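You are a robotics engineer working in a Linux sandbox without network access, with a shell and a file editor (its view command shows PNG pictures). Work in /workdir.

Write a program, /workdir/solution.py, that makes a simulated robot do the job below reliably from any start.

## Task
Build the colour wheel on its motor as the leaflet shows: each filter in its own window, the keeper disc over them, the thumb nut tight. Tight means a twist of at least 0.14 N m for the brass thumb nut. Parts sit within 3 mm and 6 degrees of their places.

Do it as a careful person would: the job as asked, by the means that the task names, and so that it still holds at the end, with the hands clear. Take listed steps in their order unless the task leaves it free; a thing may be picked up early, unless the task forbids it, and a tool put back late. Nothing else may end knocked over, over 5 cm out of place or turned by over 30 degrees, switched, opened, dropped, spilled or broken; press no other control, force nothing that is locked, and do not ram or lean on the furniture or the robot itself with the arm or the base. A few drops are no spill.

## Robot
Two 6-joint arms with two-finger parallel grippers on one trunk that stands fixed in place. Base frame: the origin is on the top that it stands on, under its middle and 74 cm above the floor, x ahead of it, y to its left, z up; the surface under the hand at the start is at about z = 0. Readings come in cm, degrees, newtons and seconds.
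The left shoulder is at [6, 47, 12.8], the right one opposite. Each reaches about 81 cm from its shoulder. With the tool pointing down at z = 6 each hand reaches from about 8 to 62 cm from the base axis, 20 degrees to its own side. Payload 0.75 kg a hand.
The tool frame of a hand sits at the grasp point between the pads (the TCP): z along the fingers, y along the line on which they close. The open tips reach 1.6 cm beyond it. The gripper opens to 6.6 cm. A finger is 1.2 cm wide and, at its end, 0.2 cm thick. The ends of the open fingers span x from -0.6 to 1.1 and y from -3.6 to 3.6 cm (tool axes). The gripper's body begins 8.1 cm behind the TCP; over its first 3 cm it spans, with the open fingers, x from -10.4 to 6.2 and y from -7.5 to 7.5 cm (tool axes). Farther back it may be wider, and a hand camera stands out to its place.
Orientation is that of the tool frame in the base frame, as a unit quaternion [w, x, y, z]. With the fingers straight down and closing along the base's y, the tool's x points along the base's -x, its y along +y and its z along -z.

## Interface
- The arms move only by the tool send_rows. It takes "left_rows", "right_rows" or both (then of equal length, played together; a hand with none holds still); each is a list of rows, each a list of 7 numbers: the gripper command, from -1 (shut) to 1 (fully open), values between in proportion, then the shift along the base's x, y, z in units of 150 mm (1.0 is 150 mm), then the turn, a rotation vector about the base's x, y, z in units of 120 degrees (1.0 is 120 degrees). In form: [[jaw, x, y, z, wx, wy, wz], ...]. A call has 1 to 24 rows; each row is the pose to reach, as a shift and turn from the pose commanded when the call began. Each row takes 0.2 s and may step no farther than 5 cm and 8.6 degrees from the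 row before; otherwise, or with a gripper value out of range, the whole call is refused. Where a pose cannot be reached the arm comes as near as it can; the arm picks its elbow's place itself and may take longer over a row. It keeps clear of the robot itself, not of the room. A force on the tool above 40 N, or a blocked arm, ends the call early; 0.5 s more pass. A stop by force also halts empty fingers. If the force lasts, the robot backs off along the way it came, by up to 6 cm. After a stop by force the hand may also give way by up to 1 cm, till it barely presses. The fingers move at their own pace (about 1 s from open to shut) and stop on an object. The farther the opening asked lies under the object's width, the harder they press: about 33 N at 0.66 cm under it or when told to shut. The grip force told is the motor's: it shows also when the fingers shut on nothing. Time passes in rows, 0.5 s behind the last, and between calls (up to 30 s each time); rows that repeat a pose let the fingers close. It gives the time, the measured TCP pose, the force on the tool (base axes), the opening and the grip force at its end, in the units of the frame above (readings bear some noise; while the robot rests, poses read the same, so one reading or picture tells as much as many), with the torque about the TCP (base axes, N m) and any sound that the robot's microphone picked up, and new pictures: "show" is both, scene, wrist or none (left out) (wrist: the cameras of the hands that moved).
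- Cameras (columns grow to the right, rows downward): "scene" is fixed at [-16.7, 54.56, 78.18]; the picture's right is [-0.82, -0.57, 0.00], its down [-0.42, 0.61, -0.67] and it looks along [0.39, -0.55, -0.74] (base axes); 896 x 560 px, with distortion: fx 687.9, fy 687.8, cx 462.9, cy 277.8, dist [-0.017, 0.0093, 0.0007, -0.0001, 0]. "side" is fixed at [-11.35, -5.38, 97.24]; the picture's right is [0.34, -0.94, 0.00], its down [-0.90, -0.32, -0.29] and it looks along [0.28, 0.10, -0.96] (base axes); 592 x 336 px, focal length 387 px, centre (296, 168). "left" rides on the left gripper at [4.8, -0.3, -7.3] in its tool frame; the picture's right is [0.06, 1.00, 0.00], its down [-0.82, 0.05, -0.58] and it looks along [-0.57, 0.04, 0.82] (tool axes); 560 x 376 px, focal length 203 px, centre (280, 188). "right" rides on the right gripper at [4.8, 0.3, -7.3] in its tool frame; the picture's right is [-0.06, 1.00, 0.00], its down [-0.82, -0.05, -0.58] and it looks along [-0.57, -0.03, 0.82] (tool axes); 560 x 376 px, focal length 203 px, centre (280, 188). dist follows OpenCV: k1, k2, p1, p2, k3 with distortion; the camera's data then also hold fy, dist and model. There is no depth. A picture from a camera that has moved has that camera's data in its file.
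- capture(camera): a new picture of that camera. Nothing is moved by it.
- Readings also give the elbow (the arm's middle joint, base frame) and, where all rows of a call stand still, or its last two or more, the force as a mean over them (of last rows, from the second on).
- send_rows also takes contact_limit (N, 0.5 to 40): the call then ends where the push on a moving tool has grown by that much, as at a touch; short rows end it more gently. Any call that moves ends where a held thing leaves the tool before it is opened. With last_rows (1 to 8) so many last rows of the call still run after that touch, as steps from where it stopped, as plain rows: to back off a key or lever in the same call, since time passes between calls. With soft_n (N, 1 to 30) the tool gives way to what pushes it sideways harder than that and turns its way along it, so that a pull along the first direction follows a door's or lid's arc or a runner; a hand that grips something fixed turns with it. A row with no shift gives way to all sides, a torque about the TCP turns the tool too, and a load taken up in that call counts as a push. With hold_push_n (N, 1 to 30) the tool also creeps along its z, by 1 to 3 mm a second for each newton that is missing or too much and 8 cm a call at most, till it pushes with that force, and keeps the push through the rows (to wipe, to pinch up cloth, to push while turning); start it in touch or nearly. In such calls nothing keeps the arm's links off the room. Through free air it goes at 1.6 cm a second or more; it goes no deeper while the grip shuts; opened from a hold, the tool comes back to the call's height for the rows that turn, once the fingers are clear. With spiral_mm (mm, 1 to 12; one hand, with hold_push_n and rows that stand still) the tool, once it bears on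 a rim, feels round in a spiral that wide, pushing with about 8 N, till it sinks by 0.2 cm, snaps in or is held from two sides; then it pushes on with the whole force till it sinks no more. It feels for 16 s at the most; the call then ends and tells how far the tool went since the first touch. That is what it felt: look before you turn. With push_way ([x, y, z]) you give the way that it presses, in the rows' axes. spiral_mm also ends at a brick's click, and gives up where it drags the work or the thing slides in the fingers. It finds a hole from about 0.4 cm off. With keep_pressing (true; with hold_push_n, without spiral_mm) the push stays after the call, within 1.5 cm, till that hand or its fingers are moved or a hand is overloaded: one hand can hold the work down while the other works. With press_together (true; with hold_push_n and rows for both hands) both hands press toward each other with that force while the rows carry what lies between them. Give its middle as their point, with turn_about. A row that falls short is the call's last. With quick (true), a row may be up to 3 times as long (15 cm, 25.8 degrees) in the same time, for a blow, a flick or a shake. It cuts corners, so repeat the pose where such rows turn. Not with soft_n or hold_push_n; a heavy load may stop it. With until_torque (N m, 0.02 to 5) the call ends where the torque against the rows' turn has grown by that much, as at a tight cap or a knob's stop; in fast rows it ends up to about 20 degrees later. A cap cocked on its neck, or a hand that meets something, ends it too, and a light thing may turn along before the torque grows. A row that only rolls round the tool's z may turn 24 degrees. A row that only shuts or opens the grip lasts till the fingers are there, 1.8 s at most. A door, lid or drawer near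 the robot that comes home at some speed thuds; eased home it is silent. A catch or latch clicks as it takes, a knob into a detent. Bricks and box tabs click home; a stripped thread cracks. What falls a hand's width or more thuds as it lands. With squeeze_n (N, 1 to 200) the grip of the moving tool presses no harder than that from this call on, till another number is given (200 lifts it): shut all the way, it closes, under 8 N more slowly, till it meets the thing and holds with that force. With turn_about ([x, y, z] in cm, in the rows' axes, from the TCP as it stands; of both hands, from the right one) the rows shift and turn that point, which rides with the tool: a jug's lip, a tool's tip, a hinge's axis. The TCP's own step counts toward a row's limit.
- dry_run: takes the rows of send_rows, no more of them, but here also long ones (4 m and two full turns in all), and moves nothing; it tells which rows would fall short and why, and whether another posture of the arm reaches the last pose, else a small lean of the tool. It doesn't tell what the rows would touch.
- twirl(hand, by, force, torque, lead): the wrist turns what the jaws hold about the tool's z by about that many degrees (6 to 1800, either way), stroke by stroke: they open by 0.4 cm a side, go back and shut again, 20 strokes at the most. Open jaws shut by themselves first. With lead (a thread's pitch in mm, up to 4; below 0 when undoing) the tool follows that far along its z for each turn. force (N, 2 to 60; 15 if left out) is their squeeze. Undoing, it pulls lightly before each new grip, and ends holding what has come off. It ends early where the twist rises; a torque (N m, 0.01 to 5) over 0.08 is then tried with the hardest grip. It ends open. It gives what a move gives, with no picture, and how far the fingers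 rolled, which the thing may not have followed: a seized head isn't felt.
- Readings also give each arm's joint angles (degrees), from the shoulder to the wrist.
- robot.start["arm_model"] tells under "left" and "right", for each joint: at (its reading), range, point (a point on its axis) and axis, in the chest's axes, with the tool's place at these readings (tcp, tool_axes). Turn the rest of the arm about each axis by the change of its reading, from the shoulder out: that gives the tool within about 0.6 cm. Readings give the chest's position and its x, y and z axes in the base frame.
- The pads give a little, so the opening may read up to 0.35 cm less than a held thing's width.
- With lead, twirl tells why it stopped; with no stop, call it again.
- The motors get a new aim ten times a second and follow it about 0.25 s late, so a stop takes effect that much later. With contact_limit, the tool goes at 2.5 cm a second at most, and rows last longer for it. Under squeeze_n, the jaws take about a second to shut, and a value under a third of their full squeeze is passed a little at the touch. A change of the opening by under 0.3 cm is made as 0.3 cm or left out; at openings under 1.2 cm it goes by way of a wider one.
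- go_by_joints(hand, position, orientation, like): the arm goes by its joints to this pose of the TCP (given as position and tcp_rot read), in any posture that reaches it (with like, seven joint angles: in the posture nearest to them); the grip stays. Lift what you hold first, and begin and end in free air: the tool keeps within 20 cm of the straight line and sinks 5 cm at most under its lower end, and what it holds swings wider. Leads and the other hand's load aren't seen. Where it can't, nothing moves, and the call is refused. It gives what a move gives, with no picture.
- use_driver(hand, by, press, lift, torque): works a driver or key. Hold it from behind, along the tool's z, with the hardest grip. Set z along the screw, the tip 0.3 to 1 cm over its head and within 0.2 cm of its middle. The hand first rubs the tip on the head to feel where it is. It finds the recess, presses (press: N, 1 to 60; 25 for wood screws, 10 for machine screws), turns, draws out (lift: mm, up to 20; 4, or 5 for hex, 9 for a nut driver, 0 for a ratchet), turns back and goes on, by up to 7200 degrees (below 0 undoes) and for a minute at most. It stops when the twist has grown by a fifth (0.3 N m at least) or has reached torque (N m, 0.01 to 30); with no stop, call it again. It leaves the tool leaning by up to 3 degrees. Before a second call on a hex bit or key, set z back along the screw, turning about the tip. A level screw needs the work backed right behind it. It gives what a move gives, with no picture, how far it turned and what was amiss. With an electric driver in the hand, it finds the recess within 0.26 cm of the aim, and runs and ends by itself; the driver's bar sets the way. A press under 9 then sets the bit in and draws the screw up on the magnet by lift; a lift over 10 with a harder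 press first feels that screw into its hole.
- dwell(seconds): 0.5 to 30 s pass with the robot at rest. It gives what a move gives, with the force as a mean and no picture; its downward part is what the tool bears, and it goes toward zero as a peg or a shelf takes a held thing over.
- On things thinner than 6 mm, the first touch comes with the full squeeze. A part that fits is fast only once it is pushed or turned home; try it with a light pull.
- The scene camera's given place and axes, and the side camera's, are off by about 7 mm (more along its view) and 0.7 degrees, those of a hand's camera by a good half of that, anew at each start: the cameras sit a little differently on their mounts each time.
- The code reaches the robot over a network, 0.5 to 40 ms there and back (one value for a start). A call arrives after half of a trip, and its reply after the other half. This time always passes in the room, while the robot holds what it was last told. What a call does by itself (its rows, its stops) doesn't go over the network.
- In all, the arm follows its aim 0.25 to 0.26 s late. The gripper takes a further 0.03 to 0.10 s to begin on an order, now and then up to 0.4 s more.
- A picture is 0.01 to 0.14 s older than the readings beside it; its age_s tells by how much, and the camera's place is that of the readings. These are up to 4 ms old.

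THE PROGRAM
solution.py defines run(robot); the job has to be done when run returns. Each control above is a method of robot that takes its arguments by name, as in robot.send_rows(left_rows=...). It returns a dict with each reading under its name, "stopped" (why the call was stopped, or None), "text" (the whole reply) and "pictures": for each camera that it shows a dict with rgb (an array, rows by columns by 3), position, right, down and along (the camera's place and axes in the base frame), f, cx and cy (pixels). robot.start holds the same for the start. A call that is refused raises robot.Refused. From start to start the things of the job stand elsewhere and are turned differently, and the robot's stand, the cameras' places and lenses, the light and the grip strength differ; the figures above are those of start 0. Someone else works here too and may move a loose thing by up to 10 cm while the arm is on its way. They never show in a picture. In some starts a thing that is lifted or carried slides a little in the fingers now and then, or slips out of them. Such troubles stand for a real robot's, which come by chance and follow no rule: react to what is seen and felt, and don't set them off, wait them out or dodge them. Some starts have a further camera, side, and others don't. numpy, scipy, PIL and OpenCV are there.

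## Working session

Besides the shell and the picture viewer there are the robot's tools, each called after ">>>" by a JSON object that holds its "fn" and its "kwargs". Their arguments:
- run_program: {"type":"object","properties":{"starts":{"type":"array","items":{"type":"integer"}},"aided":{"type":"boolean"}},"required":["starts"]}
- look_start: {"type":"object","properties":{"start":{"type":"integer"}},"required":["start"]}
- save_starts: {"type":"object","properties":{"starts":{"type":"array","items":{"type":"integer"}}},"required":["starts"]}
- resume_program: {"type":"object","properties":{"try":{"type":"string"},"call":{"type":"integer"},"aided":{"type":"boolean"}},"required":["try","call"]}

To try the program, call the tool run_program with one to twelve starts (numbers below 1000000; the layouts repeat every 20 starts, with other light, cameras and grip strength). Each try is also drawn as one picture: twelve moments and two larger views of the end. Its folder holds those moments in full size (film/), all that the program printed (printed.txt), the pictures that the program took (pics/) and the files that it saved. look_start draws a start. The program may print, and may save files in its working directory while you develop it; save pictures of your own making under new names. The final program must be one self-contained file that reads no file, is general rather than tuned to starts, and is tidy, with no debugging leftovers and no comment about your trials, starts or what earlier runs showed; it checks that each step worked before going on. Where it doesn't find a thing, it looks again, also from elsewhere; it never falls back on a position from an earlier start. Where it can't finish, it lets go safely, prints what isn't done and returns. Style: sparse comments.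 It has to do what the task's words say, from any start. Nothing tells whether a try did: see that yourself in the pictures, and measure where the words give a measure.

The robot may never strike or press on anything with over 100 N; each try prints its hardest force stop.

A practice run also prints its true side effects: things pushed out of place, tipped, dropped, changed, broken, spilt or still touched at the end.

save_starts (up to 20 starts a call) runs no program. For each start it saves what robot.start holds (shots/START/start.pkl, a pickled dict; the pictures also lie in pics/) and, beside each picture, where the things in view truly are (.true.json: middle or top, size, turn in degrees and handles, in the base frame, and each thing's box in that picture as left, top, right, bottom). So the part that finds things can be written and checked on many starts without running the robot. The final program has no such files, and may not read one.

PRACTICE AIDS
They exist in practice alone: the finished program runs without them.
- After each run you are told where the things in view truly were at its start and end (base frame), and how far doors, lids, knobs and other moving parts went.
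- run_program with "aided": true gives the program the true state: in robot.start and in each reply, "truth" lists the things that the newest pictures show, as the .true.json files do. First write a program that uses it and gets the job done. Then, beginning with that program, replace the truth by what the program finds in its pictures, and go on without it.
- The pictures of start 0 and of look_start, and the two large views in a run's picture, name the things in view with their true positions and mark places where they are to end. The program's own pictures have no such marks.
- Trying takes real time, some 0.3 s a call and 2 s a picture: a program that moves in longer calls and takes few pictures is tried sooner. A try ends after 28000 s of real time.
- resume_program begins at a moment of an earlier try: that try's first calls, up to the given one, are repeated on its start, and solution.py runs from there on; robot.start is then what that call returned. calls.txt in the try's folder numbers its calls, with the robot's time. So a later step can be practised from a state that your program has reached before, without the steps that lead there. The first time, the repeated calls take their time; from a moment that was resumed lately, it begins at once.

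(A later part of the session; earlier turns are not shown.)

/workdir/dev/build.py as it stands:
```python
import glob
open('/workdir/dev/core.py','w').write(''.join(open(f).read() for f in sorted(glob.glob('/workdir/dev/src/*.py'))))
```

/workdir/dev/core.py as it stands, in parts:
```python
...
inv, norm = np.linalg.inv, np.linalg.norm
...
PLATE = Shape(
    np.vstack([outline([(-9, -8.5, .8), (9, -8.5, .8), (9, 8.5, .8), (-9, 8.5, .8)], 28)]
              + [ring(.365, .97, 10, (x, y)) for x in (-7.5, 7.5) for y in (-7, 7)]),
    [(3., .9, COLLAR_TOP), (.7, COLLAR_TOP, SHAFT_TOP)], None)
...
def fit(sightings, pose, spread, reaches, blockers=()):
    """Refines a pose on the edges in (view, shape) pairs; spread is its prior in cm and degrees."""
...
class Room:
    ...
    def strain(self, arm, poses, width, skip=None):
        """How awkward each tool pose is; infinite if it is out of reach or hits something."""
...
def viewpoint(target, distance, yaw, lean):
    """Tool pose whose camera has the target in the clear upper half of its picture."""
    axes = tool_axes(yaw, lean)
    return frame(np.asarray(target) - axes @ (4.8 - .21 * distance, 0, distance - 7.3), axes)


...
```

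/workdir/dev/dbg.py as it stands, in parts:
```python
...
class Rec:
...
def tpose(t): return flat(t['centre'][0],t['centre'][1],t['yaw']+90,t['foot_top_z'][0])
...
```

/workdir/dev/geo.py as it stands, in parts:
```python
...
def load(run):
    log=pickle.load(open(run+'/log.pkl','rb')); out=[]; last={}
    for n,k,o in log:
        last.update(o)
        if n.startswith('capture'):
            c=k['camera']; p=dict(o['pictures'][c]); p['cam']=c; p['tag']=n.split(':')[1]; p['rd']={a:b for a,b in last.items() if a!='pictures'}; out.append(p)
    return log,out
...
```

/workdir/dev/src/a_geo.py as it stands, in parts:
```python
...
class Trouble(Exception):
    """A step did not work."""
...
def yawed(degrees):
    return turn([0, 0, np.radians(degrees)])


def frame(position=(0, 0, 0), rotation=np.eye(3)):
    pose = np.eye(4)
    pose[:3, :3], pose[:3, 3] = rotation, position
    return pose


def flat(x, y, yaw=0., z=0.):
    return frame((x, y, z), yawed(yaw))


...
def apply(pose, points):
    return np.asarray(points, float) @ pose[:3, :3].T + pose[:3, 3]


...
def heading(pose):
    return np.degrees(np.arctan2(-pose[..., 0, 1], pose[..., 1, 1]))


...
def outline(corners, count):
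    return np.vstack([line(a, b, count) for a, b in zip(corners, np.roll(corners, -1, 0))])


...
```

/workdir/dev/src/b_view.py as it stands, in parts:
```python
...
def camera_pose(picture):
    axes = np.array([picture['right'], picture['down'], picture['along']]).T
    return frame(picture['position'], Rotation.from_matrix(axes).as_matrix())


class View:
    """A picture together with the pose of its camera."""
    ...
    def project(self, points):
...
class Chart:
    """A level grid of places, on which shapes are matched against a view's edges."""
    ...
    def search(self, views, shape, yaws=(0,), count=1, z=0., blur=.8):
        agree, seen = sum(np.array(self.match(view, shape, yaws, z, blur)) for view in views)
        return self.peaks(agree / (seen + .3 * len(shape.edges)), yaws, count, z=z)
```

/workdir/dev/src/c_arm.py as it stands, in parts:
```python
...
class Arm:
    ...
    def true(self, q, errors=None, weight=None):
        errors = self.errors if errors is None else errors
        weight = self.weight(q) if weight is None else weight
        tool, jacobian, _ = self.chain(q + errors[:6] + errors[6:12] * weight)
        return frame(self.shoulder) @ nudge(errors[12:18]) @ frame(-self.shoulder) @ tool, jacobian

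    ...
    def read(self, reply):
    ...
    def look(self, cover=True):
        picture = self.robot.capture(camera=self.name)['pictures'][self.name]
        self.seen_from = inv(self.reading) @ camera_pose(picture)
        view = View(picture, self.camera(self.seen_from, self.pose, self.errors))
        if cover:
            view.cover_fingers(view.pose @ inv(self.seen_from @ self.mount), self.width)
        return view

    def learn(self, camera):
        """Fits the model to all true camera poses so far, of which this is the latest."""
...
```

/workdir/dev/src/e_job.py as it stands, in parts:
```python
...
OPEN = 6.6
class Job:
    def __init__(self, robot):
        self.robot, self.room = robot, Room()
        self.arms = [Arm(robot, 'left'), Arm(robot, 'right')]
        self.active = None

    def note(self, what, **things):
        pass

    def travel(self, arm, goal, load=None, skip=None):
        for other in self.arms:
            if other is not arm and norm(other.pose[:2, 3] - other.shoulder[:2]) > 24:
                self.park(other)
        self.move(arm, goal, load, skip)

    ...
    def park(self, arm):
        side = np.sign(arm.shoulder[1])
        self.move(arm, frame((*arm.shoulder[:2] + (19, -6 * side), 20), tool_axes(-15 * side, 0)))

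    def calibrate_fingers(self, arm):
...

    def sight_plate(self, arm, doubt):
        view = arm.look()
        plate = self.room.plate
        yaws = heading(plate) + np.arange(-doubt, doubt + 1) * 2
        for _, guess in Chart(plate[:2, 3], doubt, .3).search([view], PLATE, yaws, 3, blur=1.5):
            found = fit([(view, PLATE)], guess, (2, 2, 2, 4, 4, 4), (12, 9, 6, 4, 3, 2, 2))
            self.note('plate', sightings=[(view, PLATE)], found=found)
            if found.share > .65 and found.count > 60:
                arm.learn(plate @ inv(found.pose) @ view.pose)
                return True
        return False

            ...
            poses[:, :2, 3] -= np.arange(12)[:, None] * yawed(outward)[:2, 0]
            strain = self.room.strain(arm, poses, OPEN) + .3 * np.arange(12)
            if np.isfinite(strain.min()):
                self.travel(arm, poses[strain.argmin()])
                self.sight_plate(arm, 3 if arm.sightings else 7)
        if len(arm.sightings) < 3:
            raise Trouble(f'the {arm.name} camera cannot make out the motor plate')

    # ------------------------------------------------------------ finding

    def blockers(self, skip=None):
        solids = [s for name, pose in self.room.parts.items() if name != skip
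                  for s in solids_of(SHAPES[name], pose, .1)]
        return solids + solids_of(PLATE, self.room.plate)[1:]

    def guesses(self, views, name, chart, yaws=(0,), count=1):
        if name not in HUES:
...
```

>>> {"fn": "run_program", "kwargs": {"starts": [0], "aided": true}}

```text
start 0: the program ran to its end; ended at 110 s after 67 calls; force stops 0; side effects: none; picture: runs/011_start0/film.png
truly, at the start (base frame, cm): filter wheel middle [18.6, 29.0, 1.0], turned 142.0 degrees; red filter middle [39.6, -5.9, 0.9], turned -25.0 degrees; green filter middle [24.0, -9.0, 0.9], turned -131.0 degrees; blue filter middle [38.3, 8.9, 0.9], turned -57.0 degrees; yellow filter middle [28.3, -26.6, 0.9], turned -161.0 degrees; purple filter middle [10.7, -9.9, 0.9], turned 168.0 degrees; orange filter middle [37.3, 1.9, 0.9], turned -56.0 degrees; teal filter middle [28.7, -16.5, 0.9], turned 21.0 degrees; pink filter middle [15.7, -18.7, 0.9], turned 103.0 degrees; keeper disc middle [37.2, 26.3, 0.7], turned -12.0 degrees; brass thumb nut middle [36.1, -24.3, 0.8], turned 69.0 degrees; motor plate middle [21.0, 5.0, 4.7], turned -90.0 degrees; colour wheel leaflet middle [55.8, -3.8, 13.3], turned -88.0 degrees
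truly, at the end (base frame, cm): filter wheel middle [20.3, 12.0, 4.7], turned -133.0 degrees; red filter middle [39.6, -5.9, 0.9], turned -25.0 degrees; green filter middle [24.0, -9.0, 0.9], turned -131.0 degrees; blue filter middle [38.3, 8.9, 0.9], turned -57.0 degrees; yellow filter middle [28.3, -26.6, 0.9], turned -161.0 degrees; purple filter middle [10.7, -9.9, 0.9], turned 168.0 degrees; orange filter middle [37.3, 1.9, 0.9], turned -56.0 degrees; teal filter middle [28.7, -16.5, 0.9], turned 21.0 degrees; pink filter middle [15.7, -18.7, 0.9], turned 103.0 degrees; keeper disc middle [37.2, 26.3, 0.7], turned -12.0 degrees; brass thumb nut middle [36.1, -24.3, 0.8], turned 69.0 degrees; motor plate middle [21.0, 5.0, 4.7], turned -90.0 degrees; colour wheel leaflet middle [55.8, -3.8, 13.3], turned -88.0 degrees
0.09119320619374974 232.5 0
   STOP 67 send_rows stopped in row 6 (left hand): the held thing left the tool; the commanded pose is now the measured one
TROUBLE the left arm was stopped: stopped in row 6 (left hand): the held thing left the tool; the commanded pose is now the measured one
```

```bash
cd /workdir; grep -v plate runs/011_start0/notes.txt | cut -c1-170
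```

```text
[4] fingers: share 0.98 n 137 at [0.19 0.09 0.2 ] yaw -0.1 tilt 0.3 
[31] fingers: share 1.00 n 140 at [ 0.02  0.48 -0.38] yaw 0.6 tilt 0.3 
[56] locate wheel: share 0.84 n 216 at [18.64 29.08  0.11] yaw -128.4 tilt 0.2 score=0.54
[58] locate wheel: share 0.92 n 203 at [18.71 29.04  0.09] yaw -128.3 tilt 0.4 score=0.54
[60] locate wheel: share 0.86 n 160 at [18.7  29.01  0.09] yaw -128.3 tilt 0.3 score=0.51
[62] grasp: miss=[-0.01  0.    0.11 -0.15  0.2   0.28]
[65] held wheel: share 0.86 n 139 at [18.77 29.    2.47] yaw -128.3 tilt 0.4 change=[ 0.01  0.06  0.   -0.04  0.33 -0.06] width=3.16
```

View /workdir/runs/011_start0/film.png

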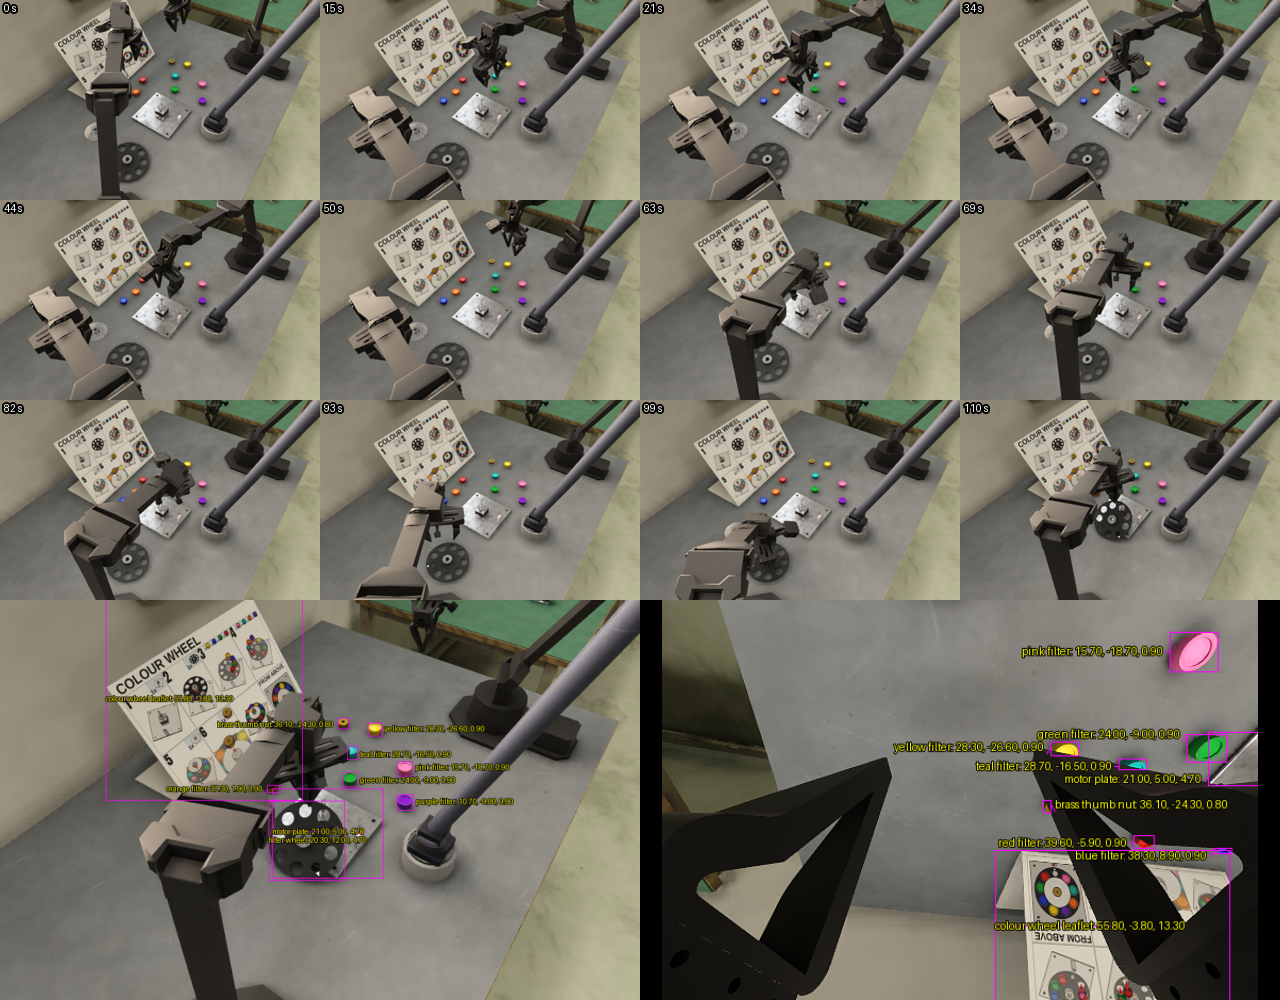

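```bash
cd /workdir; cat > dev/path.py <<'E'
import sys; sys.path.insert(0,'/workdir/dev')
from dbg import *
log=pickle.load(open(sys.argv[1]+'/log.pkl','rb'))
for i in range(int(sys.argv[2]),min(int(sys.argv[3])+1,len(log))):
    n,k,o=log[i]; print('---',i,n,{a:b for a,b in k.items() if 'rows' not in a})
    for h in ('left','right'):
        if h+'_rows' in k:
            if len(sys.argv)>4: print(np.array(k[h+'_rows'])*[1,15,15,15,120,120,120])
            print(h,o['time_s'],o[h+'_position'],o[h+'_contact_force'],o[h+'_ft_torque'],o[h+'_width'],o[h+'_grasp_force'],o['stopped'])
    if n!='capture' and (o.get('stopped') or n!='send_rows' or 'sound' in o['text']): print(o['text'][:1200])
E
python dev/path.py runs/011_start0 63 67 v
```

```text
--- 63 send_rows {}
[[-1.  0.  0.  0.  0.  0.  0.]
 [-1.  0.  0.  0.  0.  0.  0.]]
left 102.8 [18.31, 28.48, 2.61] [-0.5, 0.0, 6.3] [0.01, -0.02, 0.03] 3.16 32.8 None
--- 64 send_rows {}
[[-1.    0.33 -0.48  1.26 -0.95 -0.66  0.01]
 [-1.    0.33 -0.47  1.9  -0.94 -0.68  0.02]
 [-1.    0.33 -0.46  2.53 -0.93 -0.71  0.03]
 [-1.    0.33 -0.44  3.16 -0.91 -0.73  0.05]
 [-1.    0.33 -0.44  3.16 -0.91 -0.73  0.05]]
left 104.3 [18.38, 28.47, 4.99] [1.3, 0.4, -7.0] [-0.15, -0.09, 0.01] 3.16 33.1 None
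--- 65 capture {'camera': 'left'}
--- 66 send_rows {}
[[ -1.     0.     0.     0.     0.     0.     0.  ]
 [ -1.     0.05  -1.03   0.04   0.36   0.6    5.33]
 [ -1.     0.15  -2.14   0.42   0.08   0.75  10.74]
 [ -1.     0.25  -3.24   0.8   -0.19   0.89  16.22]
 [ -1.     0.37  -4.34   1.18  -0.46   1.01  21.75]
 [ -1.     0.48  -5.43   1.56  -0.72   1.12  27.35]
 [ -1.     0.6   -6.52   1.94  -0.98   1.22  33.  ]
 [ -1.     0.72  -7.61   2.34  -1.25   1.31  38.7 ]
 [ -1.     0.85  -8.69   3.49  -1.53   1.38  44.48]
 [ -1.     0.98  -9.78   4.64  -1.81   1.46  50.31]
 [ -1.     1.1  -10.86   5.79  -2.1    1.54  56.19]
 [ -1.     1.22 -11.93   6.94  -2.39   1.64  62.11]
 [ -1.     1.34 -13.02   7.52  -2.68   1.75  68.04]]
left 107.5 [19.8, 15.34, 12.78] [-2.5, 7.5, -2.8] [-0.19, -0.02, 0.0] 3.16 33.3 None
--- 67 send_rows {}
[[ -1.     0.14  -1.05   0.28   0.01   0.18   5.64]
 [ -1.     0.26  -2.13   0.67  -0.25   0.27  11.63]
 [ -1.     0.37  -3.22   1.05  -0.5    0.36  17.65]
 [ -1.     0.49  -4.3    1.43  -0.76   0.46  23.7 ]
 [ -1.     0.6   -5.38   1.62  -1.01   0.56  29.77]
 [ -1.     0.72  -6.46   1.63  -1.27   0.67  35.86]
 [ -1.     0.83  -7.55   1.64  -1.52   0.77  41.97]
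 [ -1.     0.95  -8.63   1.65  -1.78   0.88  48.1 ]
 [ -1.     1.07  -9.71   1.27  -2.02   0.99  54.24]
 [ -1.     1.18 -10.8    0.89  -2.27   1.11  60.4 ]
 [ -1.     1.11 -10.57  -0.01  -1.81   1.02  60.38]
 [ -1.     1.11 -10.57  -0.01  -1.81   1.02  60.38]]
left 109.6 [20.44, 9.66, 14.27] [-0.9, 1.7, -0.7] [-0.17, 0.0, 0.01] 0.0 25.1 stopped in row 6 (left hand): the held thing left the tool; the commanded pose is now the measured one
time_s: 109.6
left_position: [20.44, 9.66, 14.27]
left_tcp_rot: [0.019, 0.249, 0.968, -0.001]
left_contact_force: [-0.9, 1.7, -0.7]
left_ft_torque: [-0.17, 0.0, 0.01]
left_width: 0.0
left_grasp_force: 25.1
left_joint angles: [69.7, 8.8, 0.0, 95.2, -1.7, 74.7, 41.2]
left_elbow: [9.62, 37.19, 41.5]
right_position: [24.79, -40.93, 19.97]
right_tcp_rot: [0.011, -0.124, 0.992, 0.002]
right_contact_force: [0.7, 0.3, -0.3]
right_ft_torque: [0.02, 0.0, -0.02]
right_width: 6.59
right_grasp_force: 0.1
right_joint angles: [17.9, -31.6, 0.0, 124.6, 0.0, 85.8, 3.6]
right_elbow: [-4.09, -50.29, 41.5]
left joints allow a turn about the tool's z of: [210.0, -130.0]
chest position: [-0.0, 0.01, 12.81]
chest axes: [[1.0, 0.0, 0.0], [0.0, 1.0, 0.0], [0.0, 0.0, 1.0]]
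stopped in row 6 (left hand): the held thing left the tool; the commanded pose is now the measured one
```

>>> {"fn": "run_program", "kwargs": {"starts": [7,2], "aided": true}}

```text
start 7: the program ran to its end; ended at 96 s after 57 calls; force stops 0; side effects: none; picture: runs/012_start7/film.png
truly, at the start (base frame, cm): filter wheel middle [13.8, 28.0, 1.0], turned -63.0 degrees; red filter middle [21.3, -20.2, 0.9], turned -7.0 degrees; green filter middle [10.1, -24.7, 0.9], turned 97.0 degrees; blue filter middle [29.8, -20.2, 0.9], turned -46.0 degrees; yellow filter middle [43.4, 1.9, 0.9], turned 69.0 degrees; purple filter middle [35.1, -32.9, 0.9], turned -175.0 degrees; orange filter middle [23.2, -14.8, 0.9], turned 158.0 degrees; teal filter middle [41.4, -13.1, 0.9], turned 19.0 degrees; pink filter middle [39.1, -6.9, 0.9], turned -73.0 degrees; keeper disc middle [39.6, 24.9, 0.7], turned -141.0 degrees; brass thumb nut middle [24.2, -36.2, 0.8], turned 38.0 degrees; motor plate middle [26.0, 0.0, 4.7], turned -90.0 degrees; colour wheel leaflet middle [58.7, -4.5, 13.3], turned -92.0 degrees
truly, at the end (base frame, cm): filter wheel middle [13.1, 20.6, 1.0], turned -67.0 degrees; red filter middle [21.3, -20.2, 0.9], turned -7.0 degrees; green filter middle [10.1, -24.7, 0.9], turned 97.0 degrees; blue filter middle [29.8, -20.2, 0.9], turned -46.0 degrees; yellow filter middle [43.4, 1.9, 0.9], turned 69.0 degrees; purple filter middle [35.1, -32.9, 0.9], turned -175.0 degrees; orange filter middle [23.2, -14.8, 0.9], turned 158.0 degrees; teal filter middle [41.4, -13.1, 0.9], turned 19.0 degrees; pink filter middle [39.1, -6.9, 0.9], turned -73.0 degrees; keeper disc middle [39.6, 24.9, 0.7], turned -141.0 degrees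; brass thumb nut middle [24.2, -36.2, 0.8], turned 38.0 degrees; motor plate middle [26.0, 0.0, 4.7], turned -90.0 degrees
0.00013947576203541767 307.5 0
TROUBLE the wheel is not where it was

start 2: the program ran to its end; ended at 125 s after 77 calls; force stops 0; side effects: none; picture: runs/012_start2/film.png
truly, at the start (base frame, cm): filter wheel middle [29.1, 28.2, 1.0], turned -38.0 degrees; red filter middle [3.6, -28.0, 0.9], turned 25.0 degrees; green filter middle [1.6, -19.2, 0.9], turned 120.0 degrees; blue filter middle [47.1, -33.9, 0.9], turned 71.0 degrees; yellow filter middle [36.9, -17.1, 0.9], turned -85.0 degrees; purple filter middle [29.4, -12.5, 0.9], turned 111.0 degrees; orange filter middle [30.7, -26.0, 0.9], turned 17.0 degrees; teal filter middle [44.2, -18.5, 0.9], turned -65.0 degrees; pink filter middle [19.1, -15.1, 0.9], turned -177.0 degrees; keeper disc middle [42.6, 9.2, 0.7], turned 36.0 degrees; brass thumb nut middle [22.2, -22.5, 0.8], turned -69.0 degrees; motor plate middle [26.0, 0.0, 4.7], turned -90.0 degrees; colour wheel leaflet middle [62.9, -9.9, 13.3], turned -94.0 degrees
truly, at the end (base frame, cm): filter wheel middle [26.0, 0.0, 5.6], turned -88.0 degrees; red filter middle [3.6, -28.0, 0.9], turned 25.0 degrees; green filter middle [1.6, -19.2, 0.9], turned 120.0 degrees; blue filter middle [47.1, -33.9, 0.9], turned 71.0 degrees; yellow filter middle [29.0, -17.4, 0.9], turned -66.0 degrees; purple filter middle [29.4, -12.5, 0.9], turned 111.0 degrees; orange filter middle [30.7, -26.0, 0.9], turned 17.0 degrees; teal filter middle [44.2, -18.5, 0.9], turned -65.0 degrees; pink filter middle [19.1, -15.1, 0.9], turned -177.0 degrees; keeper disc middle [42.6, 9.2, 0.7], turned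 36.0 degrees; brass thumb nut middle [22.2, -22.5, 0.8], turned -69.0 degrees; motor plate middle [26.0, 0.0, 4.7], turned -90.0 degrees; colour wheel leaflet middle [62.9, -9.9, 13.3], turned -94.0 degrees
9.552237894192105e-05 330.0 0
-0.25805531762578227
0.046134719590686046
yellow right 2.1600000144815934 45.0 0
TROUBLE the yellow is not where it was
```

```bash
cd /workdir; grep -v plate runs/012_start7/notes.txt | cut -c1-170
```

```text
[4] fingers: share 0.99 n 138 at [ 0.1  -0.32 -0.28] yaw -0.0 tilt 0.2 
[31] fingers: share 1.00 n 140 at [-0.02  0.01  0.64] yaw -0.0 tilt 0.5 
[55] locate wheel: share 0.81 n 208 at [13.69 27.98  0.15] yaw 27.2 tilt 0.2 score=0.55
[57] locate wheel: share 0.18 n 40 at [16.22 25.61 -0.14] yaw 36.6 tilt 0.5 score=0.09
[57] locate wheel: share 0.14 n 27 at [ 9.95 26.47  0.25] yaw 25.9 tilt 0.5 score=0.09
```

```bash
cd /workdir; cat > dev/replay.py <<'E'
import sys; sys.path.insert(0,'/workdir/dev')
from dbg import *
class Replay:
    """Feeds recorded replies back in order."""
    class Refused(Exception): pass
    def __init__(s,run):
        s.all=pickle.load(open(run+'/log.pkl','rb')); s.start=s.all[0][2]; s.log=s.all[:1]; s.truth={t['name']:t for t in s.start.get('truth',[])}
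    def __getattr__(s,n):
        def g(**k):
            if len(s.log)>=len(s.all): raise EOFError
            e=s.all[len(s.log)]
            assert e[0]==n,(len(s.log),e[0],n)
            s.log.append(e); return e[2]
        return g
def views(run,upto=None):
    """All wrist views with the arms calibrated on the plate views before the first grasp."""
    log=pickle.load(open(run+'/log.pkl','rb'))
    class R:
        start=log[0][2]
        def capture(s,camera): return s.reply
    return log,R()
E
cat > dev/t14.py <<'E'
import sys,json; sys.path.insert(0,'dev')
from dbg import *
ims=[]
for s in (0,3,5,8,11,14):
    st=pickle.load(open(f'shots/{s}/start.pkl','rb')); import glob
    T={t['name']:t for f in glob.glob(f'shots/{s}/pics/*.true.json') for t in json.load(open(f))['things']}
    L=tpose(T['colour wheel leaflet'])@frame((-9.65,0,0))
    E=outline([(0,-21,0),(0,21,0),(13.5,21,26.5),(13.5,-21,26.5)],40)
    p=st['pictures']['scene']; v=View(p,camera_pose(p)); im=np.ascontiguousarray(p['rgb'][:,:,::-1])
    for u in v.project(apply(L,E[:,:3])): cv2.circle(im,tuple(int(x) for x in np.round(u)),1,(0,0,255),-1)
    ims.append(cv2.resize(im,(896,560)))
cv2.imwrite('dev/a.png',np.vstack([np.hstack(ims[i:i+2]) for i in (0,2,4)]))
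E
python dev/t14.py
```

```text
Traceback (most recent call last):
  File "/workdir/dev/t14.py", line 7, in <module>
    L=tpose(T['colour wheel leaflet'])@frame((-9.65,0,0))
            ~^^^^^^^^^^^^^^^^^^^^^^^^
KeyError: 'colour wheel leaflet'
```

View /workdir/dev/a.png

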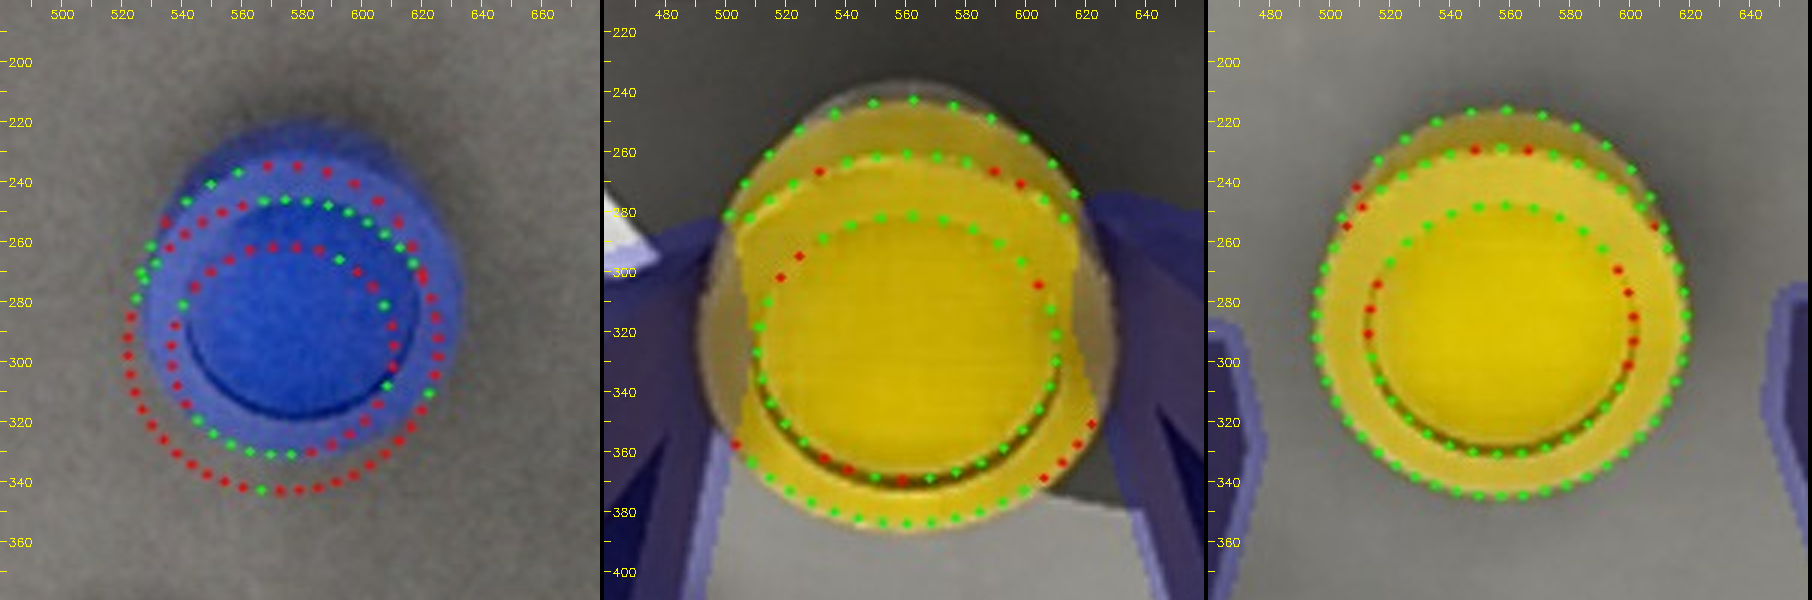

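```bash
cd /workdir; python - <<'E'
p='dev/src/e_job.py'; s=open(p).read()
old=s[s.index("    def sight_plate("):s.index("    # ------------------------------------------------------------ finding")]
s=s.replace(old,'''    def gaze(self, arm, target, distance, twists=(0, 45, -45, 90, -90), leans=(0, 12, 24)):
        """Brings the camera to look at a point on the table; returns whether it could."""
        target = np.array([*target[:2], 0.])
        outward = np.degrees(np.arctan2(*(target - arm.shoulder)[1::-1]))
        options = [(twist, lean, back) for twist in twists for lean in leans for back in range(0, 13, 2)]
        poses = np.array([viewpoint(target - back * yawed(outward)[:, 0], distance, outward + twist, lean)
                          for twist, lean, back in options])
        cost = self.room.strain(arm, poses, OPEN) + np.abs(options) @ (.003, .04, .3)
        if not np.isfinite(cost.min()):
            return False
        self.travel(arm, poses[cost.argmin()])
        return True

    def sight_plate(self, arm):
        view, plate, doubt = arm.look(), self.room.plate, 3 if arm.sightings else 7
        yaws = heading(plate) + np.arange(-doubt, doubt + 1) * 2
        for _, guess in Chart(plate[:2, 3], doubt, .3).search([view], PLATE, yaws, 3, blur=1.5):
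            found = fit([(view, PLATE)], guess, (2, 2, 2, 4, 4, 4), (12, 9, 6, 4, 3, 2, 2))
            self.note('plate', sightings=[(view, PLATE)], found=found)
            if found.share > .65 and found.count > 60:
                view.pose = plate @ inv(found.pose) @ view.pose
                view.jaws = None
                arm.learn(view.pose)
                self.views.append(view)
                return

    def calibrate(self, arm):
        self.calibrate_fingers(arm)
        for distance, twist, lean in ((30, 0, 20), (26, -75, 0), (22, -140, -10), (24, -40, 20), (24, 0, 0),
                                      (26, 75, 0), (22, 140, -10), (24, 40, 20), (21, 0, 8)):
            if self.gaze(arm, self.room.plate[:2, 3], distance, [twist], [lean]):
                self.sight_plate(arm)
        if len(arm.sightings) < 3:
            raise Trouble(f'the {arm.name} camera cannot make out the motor plate')

    def sweep(self, arm, distance, spots):
        """Pictures of the table at (radius, bearing toward the other arm) around an arm."""
        for radius, bearing in spots:
            target = arm.shoulder + yawed(-np.sign(arm.shoulder[1]) * bearing) @ (radius, 0, 0)
            if self.gaze(arm, target, distance):
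                self.views.append(arm.look())

''')
s=s.replace("self.active = None","self.views = []")
open(p,'w').write(s)
E
python dev/build.py
cat > solution.py <<'E'
import sys
sys.path.insert(0,'/workdir/dev')
from dbg import *
class J(Noting,Job): pass
def run(robot):
    r=Rec(robot); j=J(r); T=r.truth; fixed=[]
    try:
        for a in j.arms: j.room.plate=tpose(T['motor plate']) if 'motor plate' in T else flat(25,0); j.park(a)
        for c in ('scene','side'):
            if c in robot.start['pictures']: fixed.append(r.capture(camera=c)['pictures'][c])
        j.room.plate=tpose(T['motor plate'])
        for a in j.arms[::-1]:
            j.calibrate(a)
            if 'colour wheel leaflet' in T: j.room.leaflet=tpose(T['colour wheel leaflet'])@frame((-9.65,0,0))
            j.sweep(a,32,[(46,40),(42,15),(26,35),(28,90)])
    except Trouble as e: print('TROUBLE',e)
    finally:
        for v in j.views: del v.soft
        pickle.dump((fixed,j.views,T,[a.errors for a in j.arms]),open('views.pkl','wb'))
        for a in j.arms: print(a.name,len(a.sightings),np.degrees(a.errors[:6]),a.errors[12:15])
E
```

```text
(no output)
```

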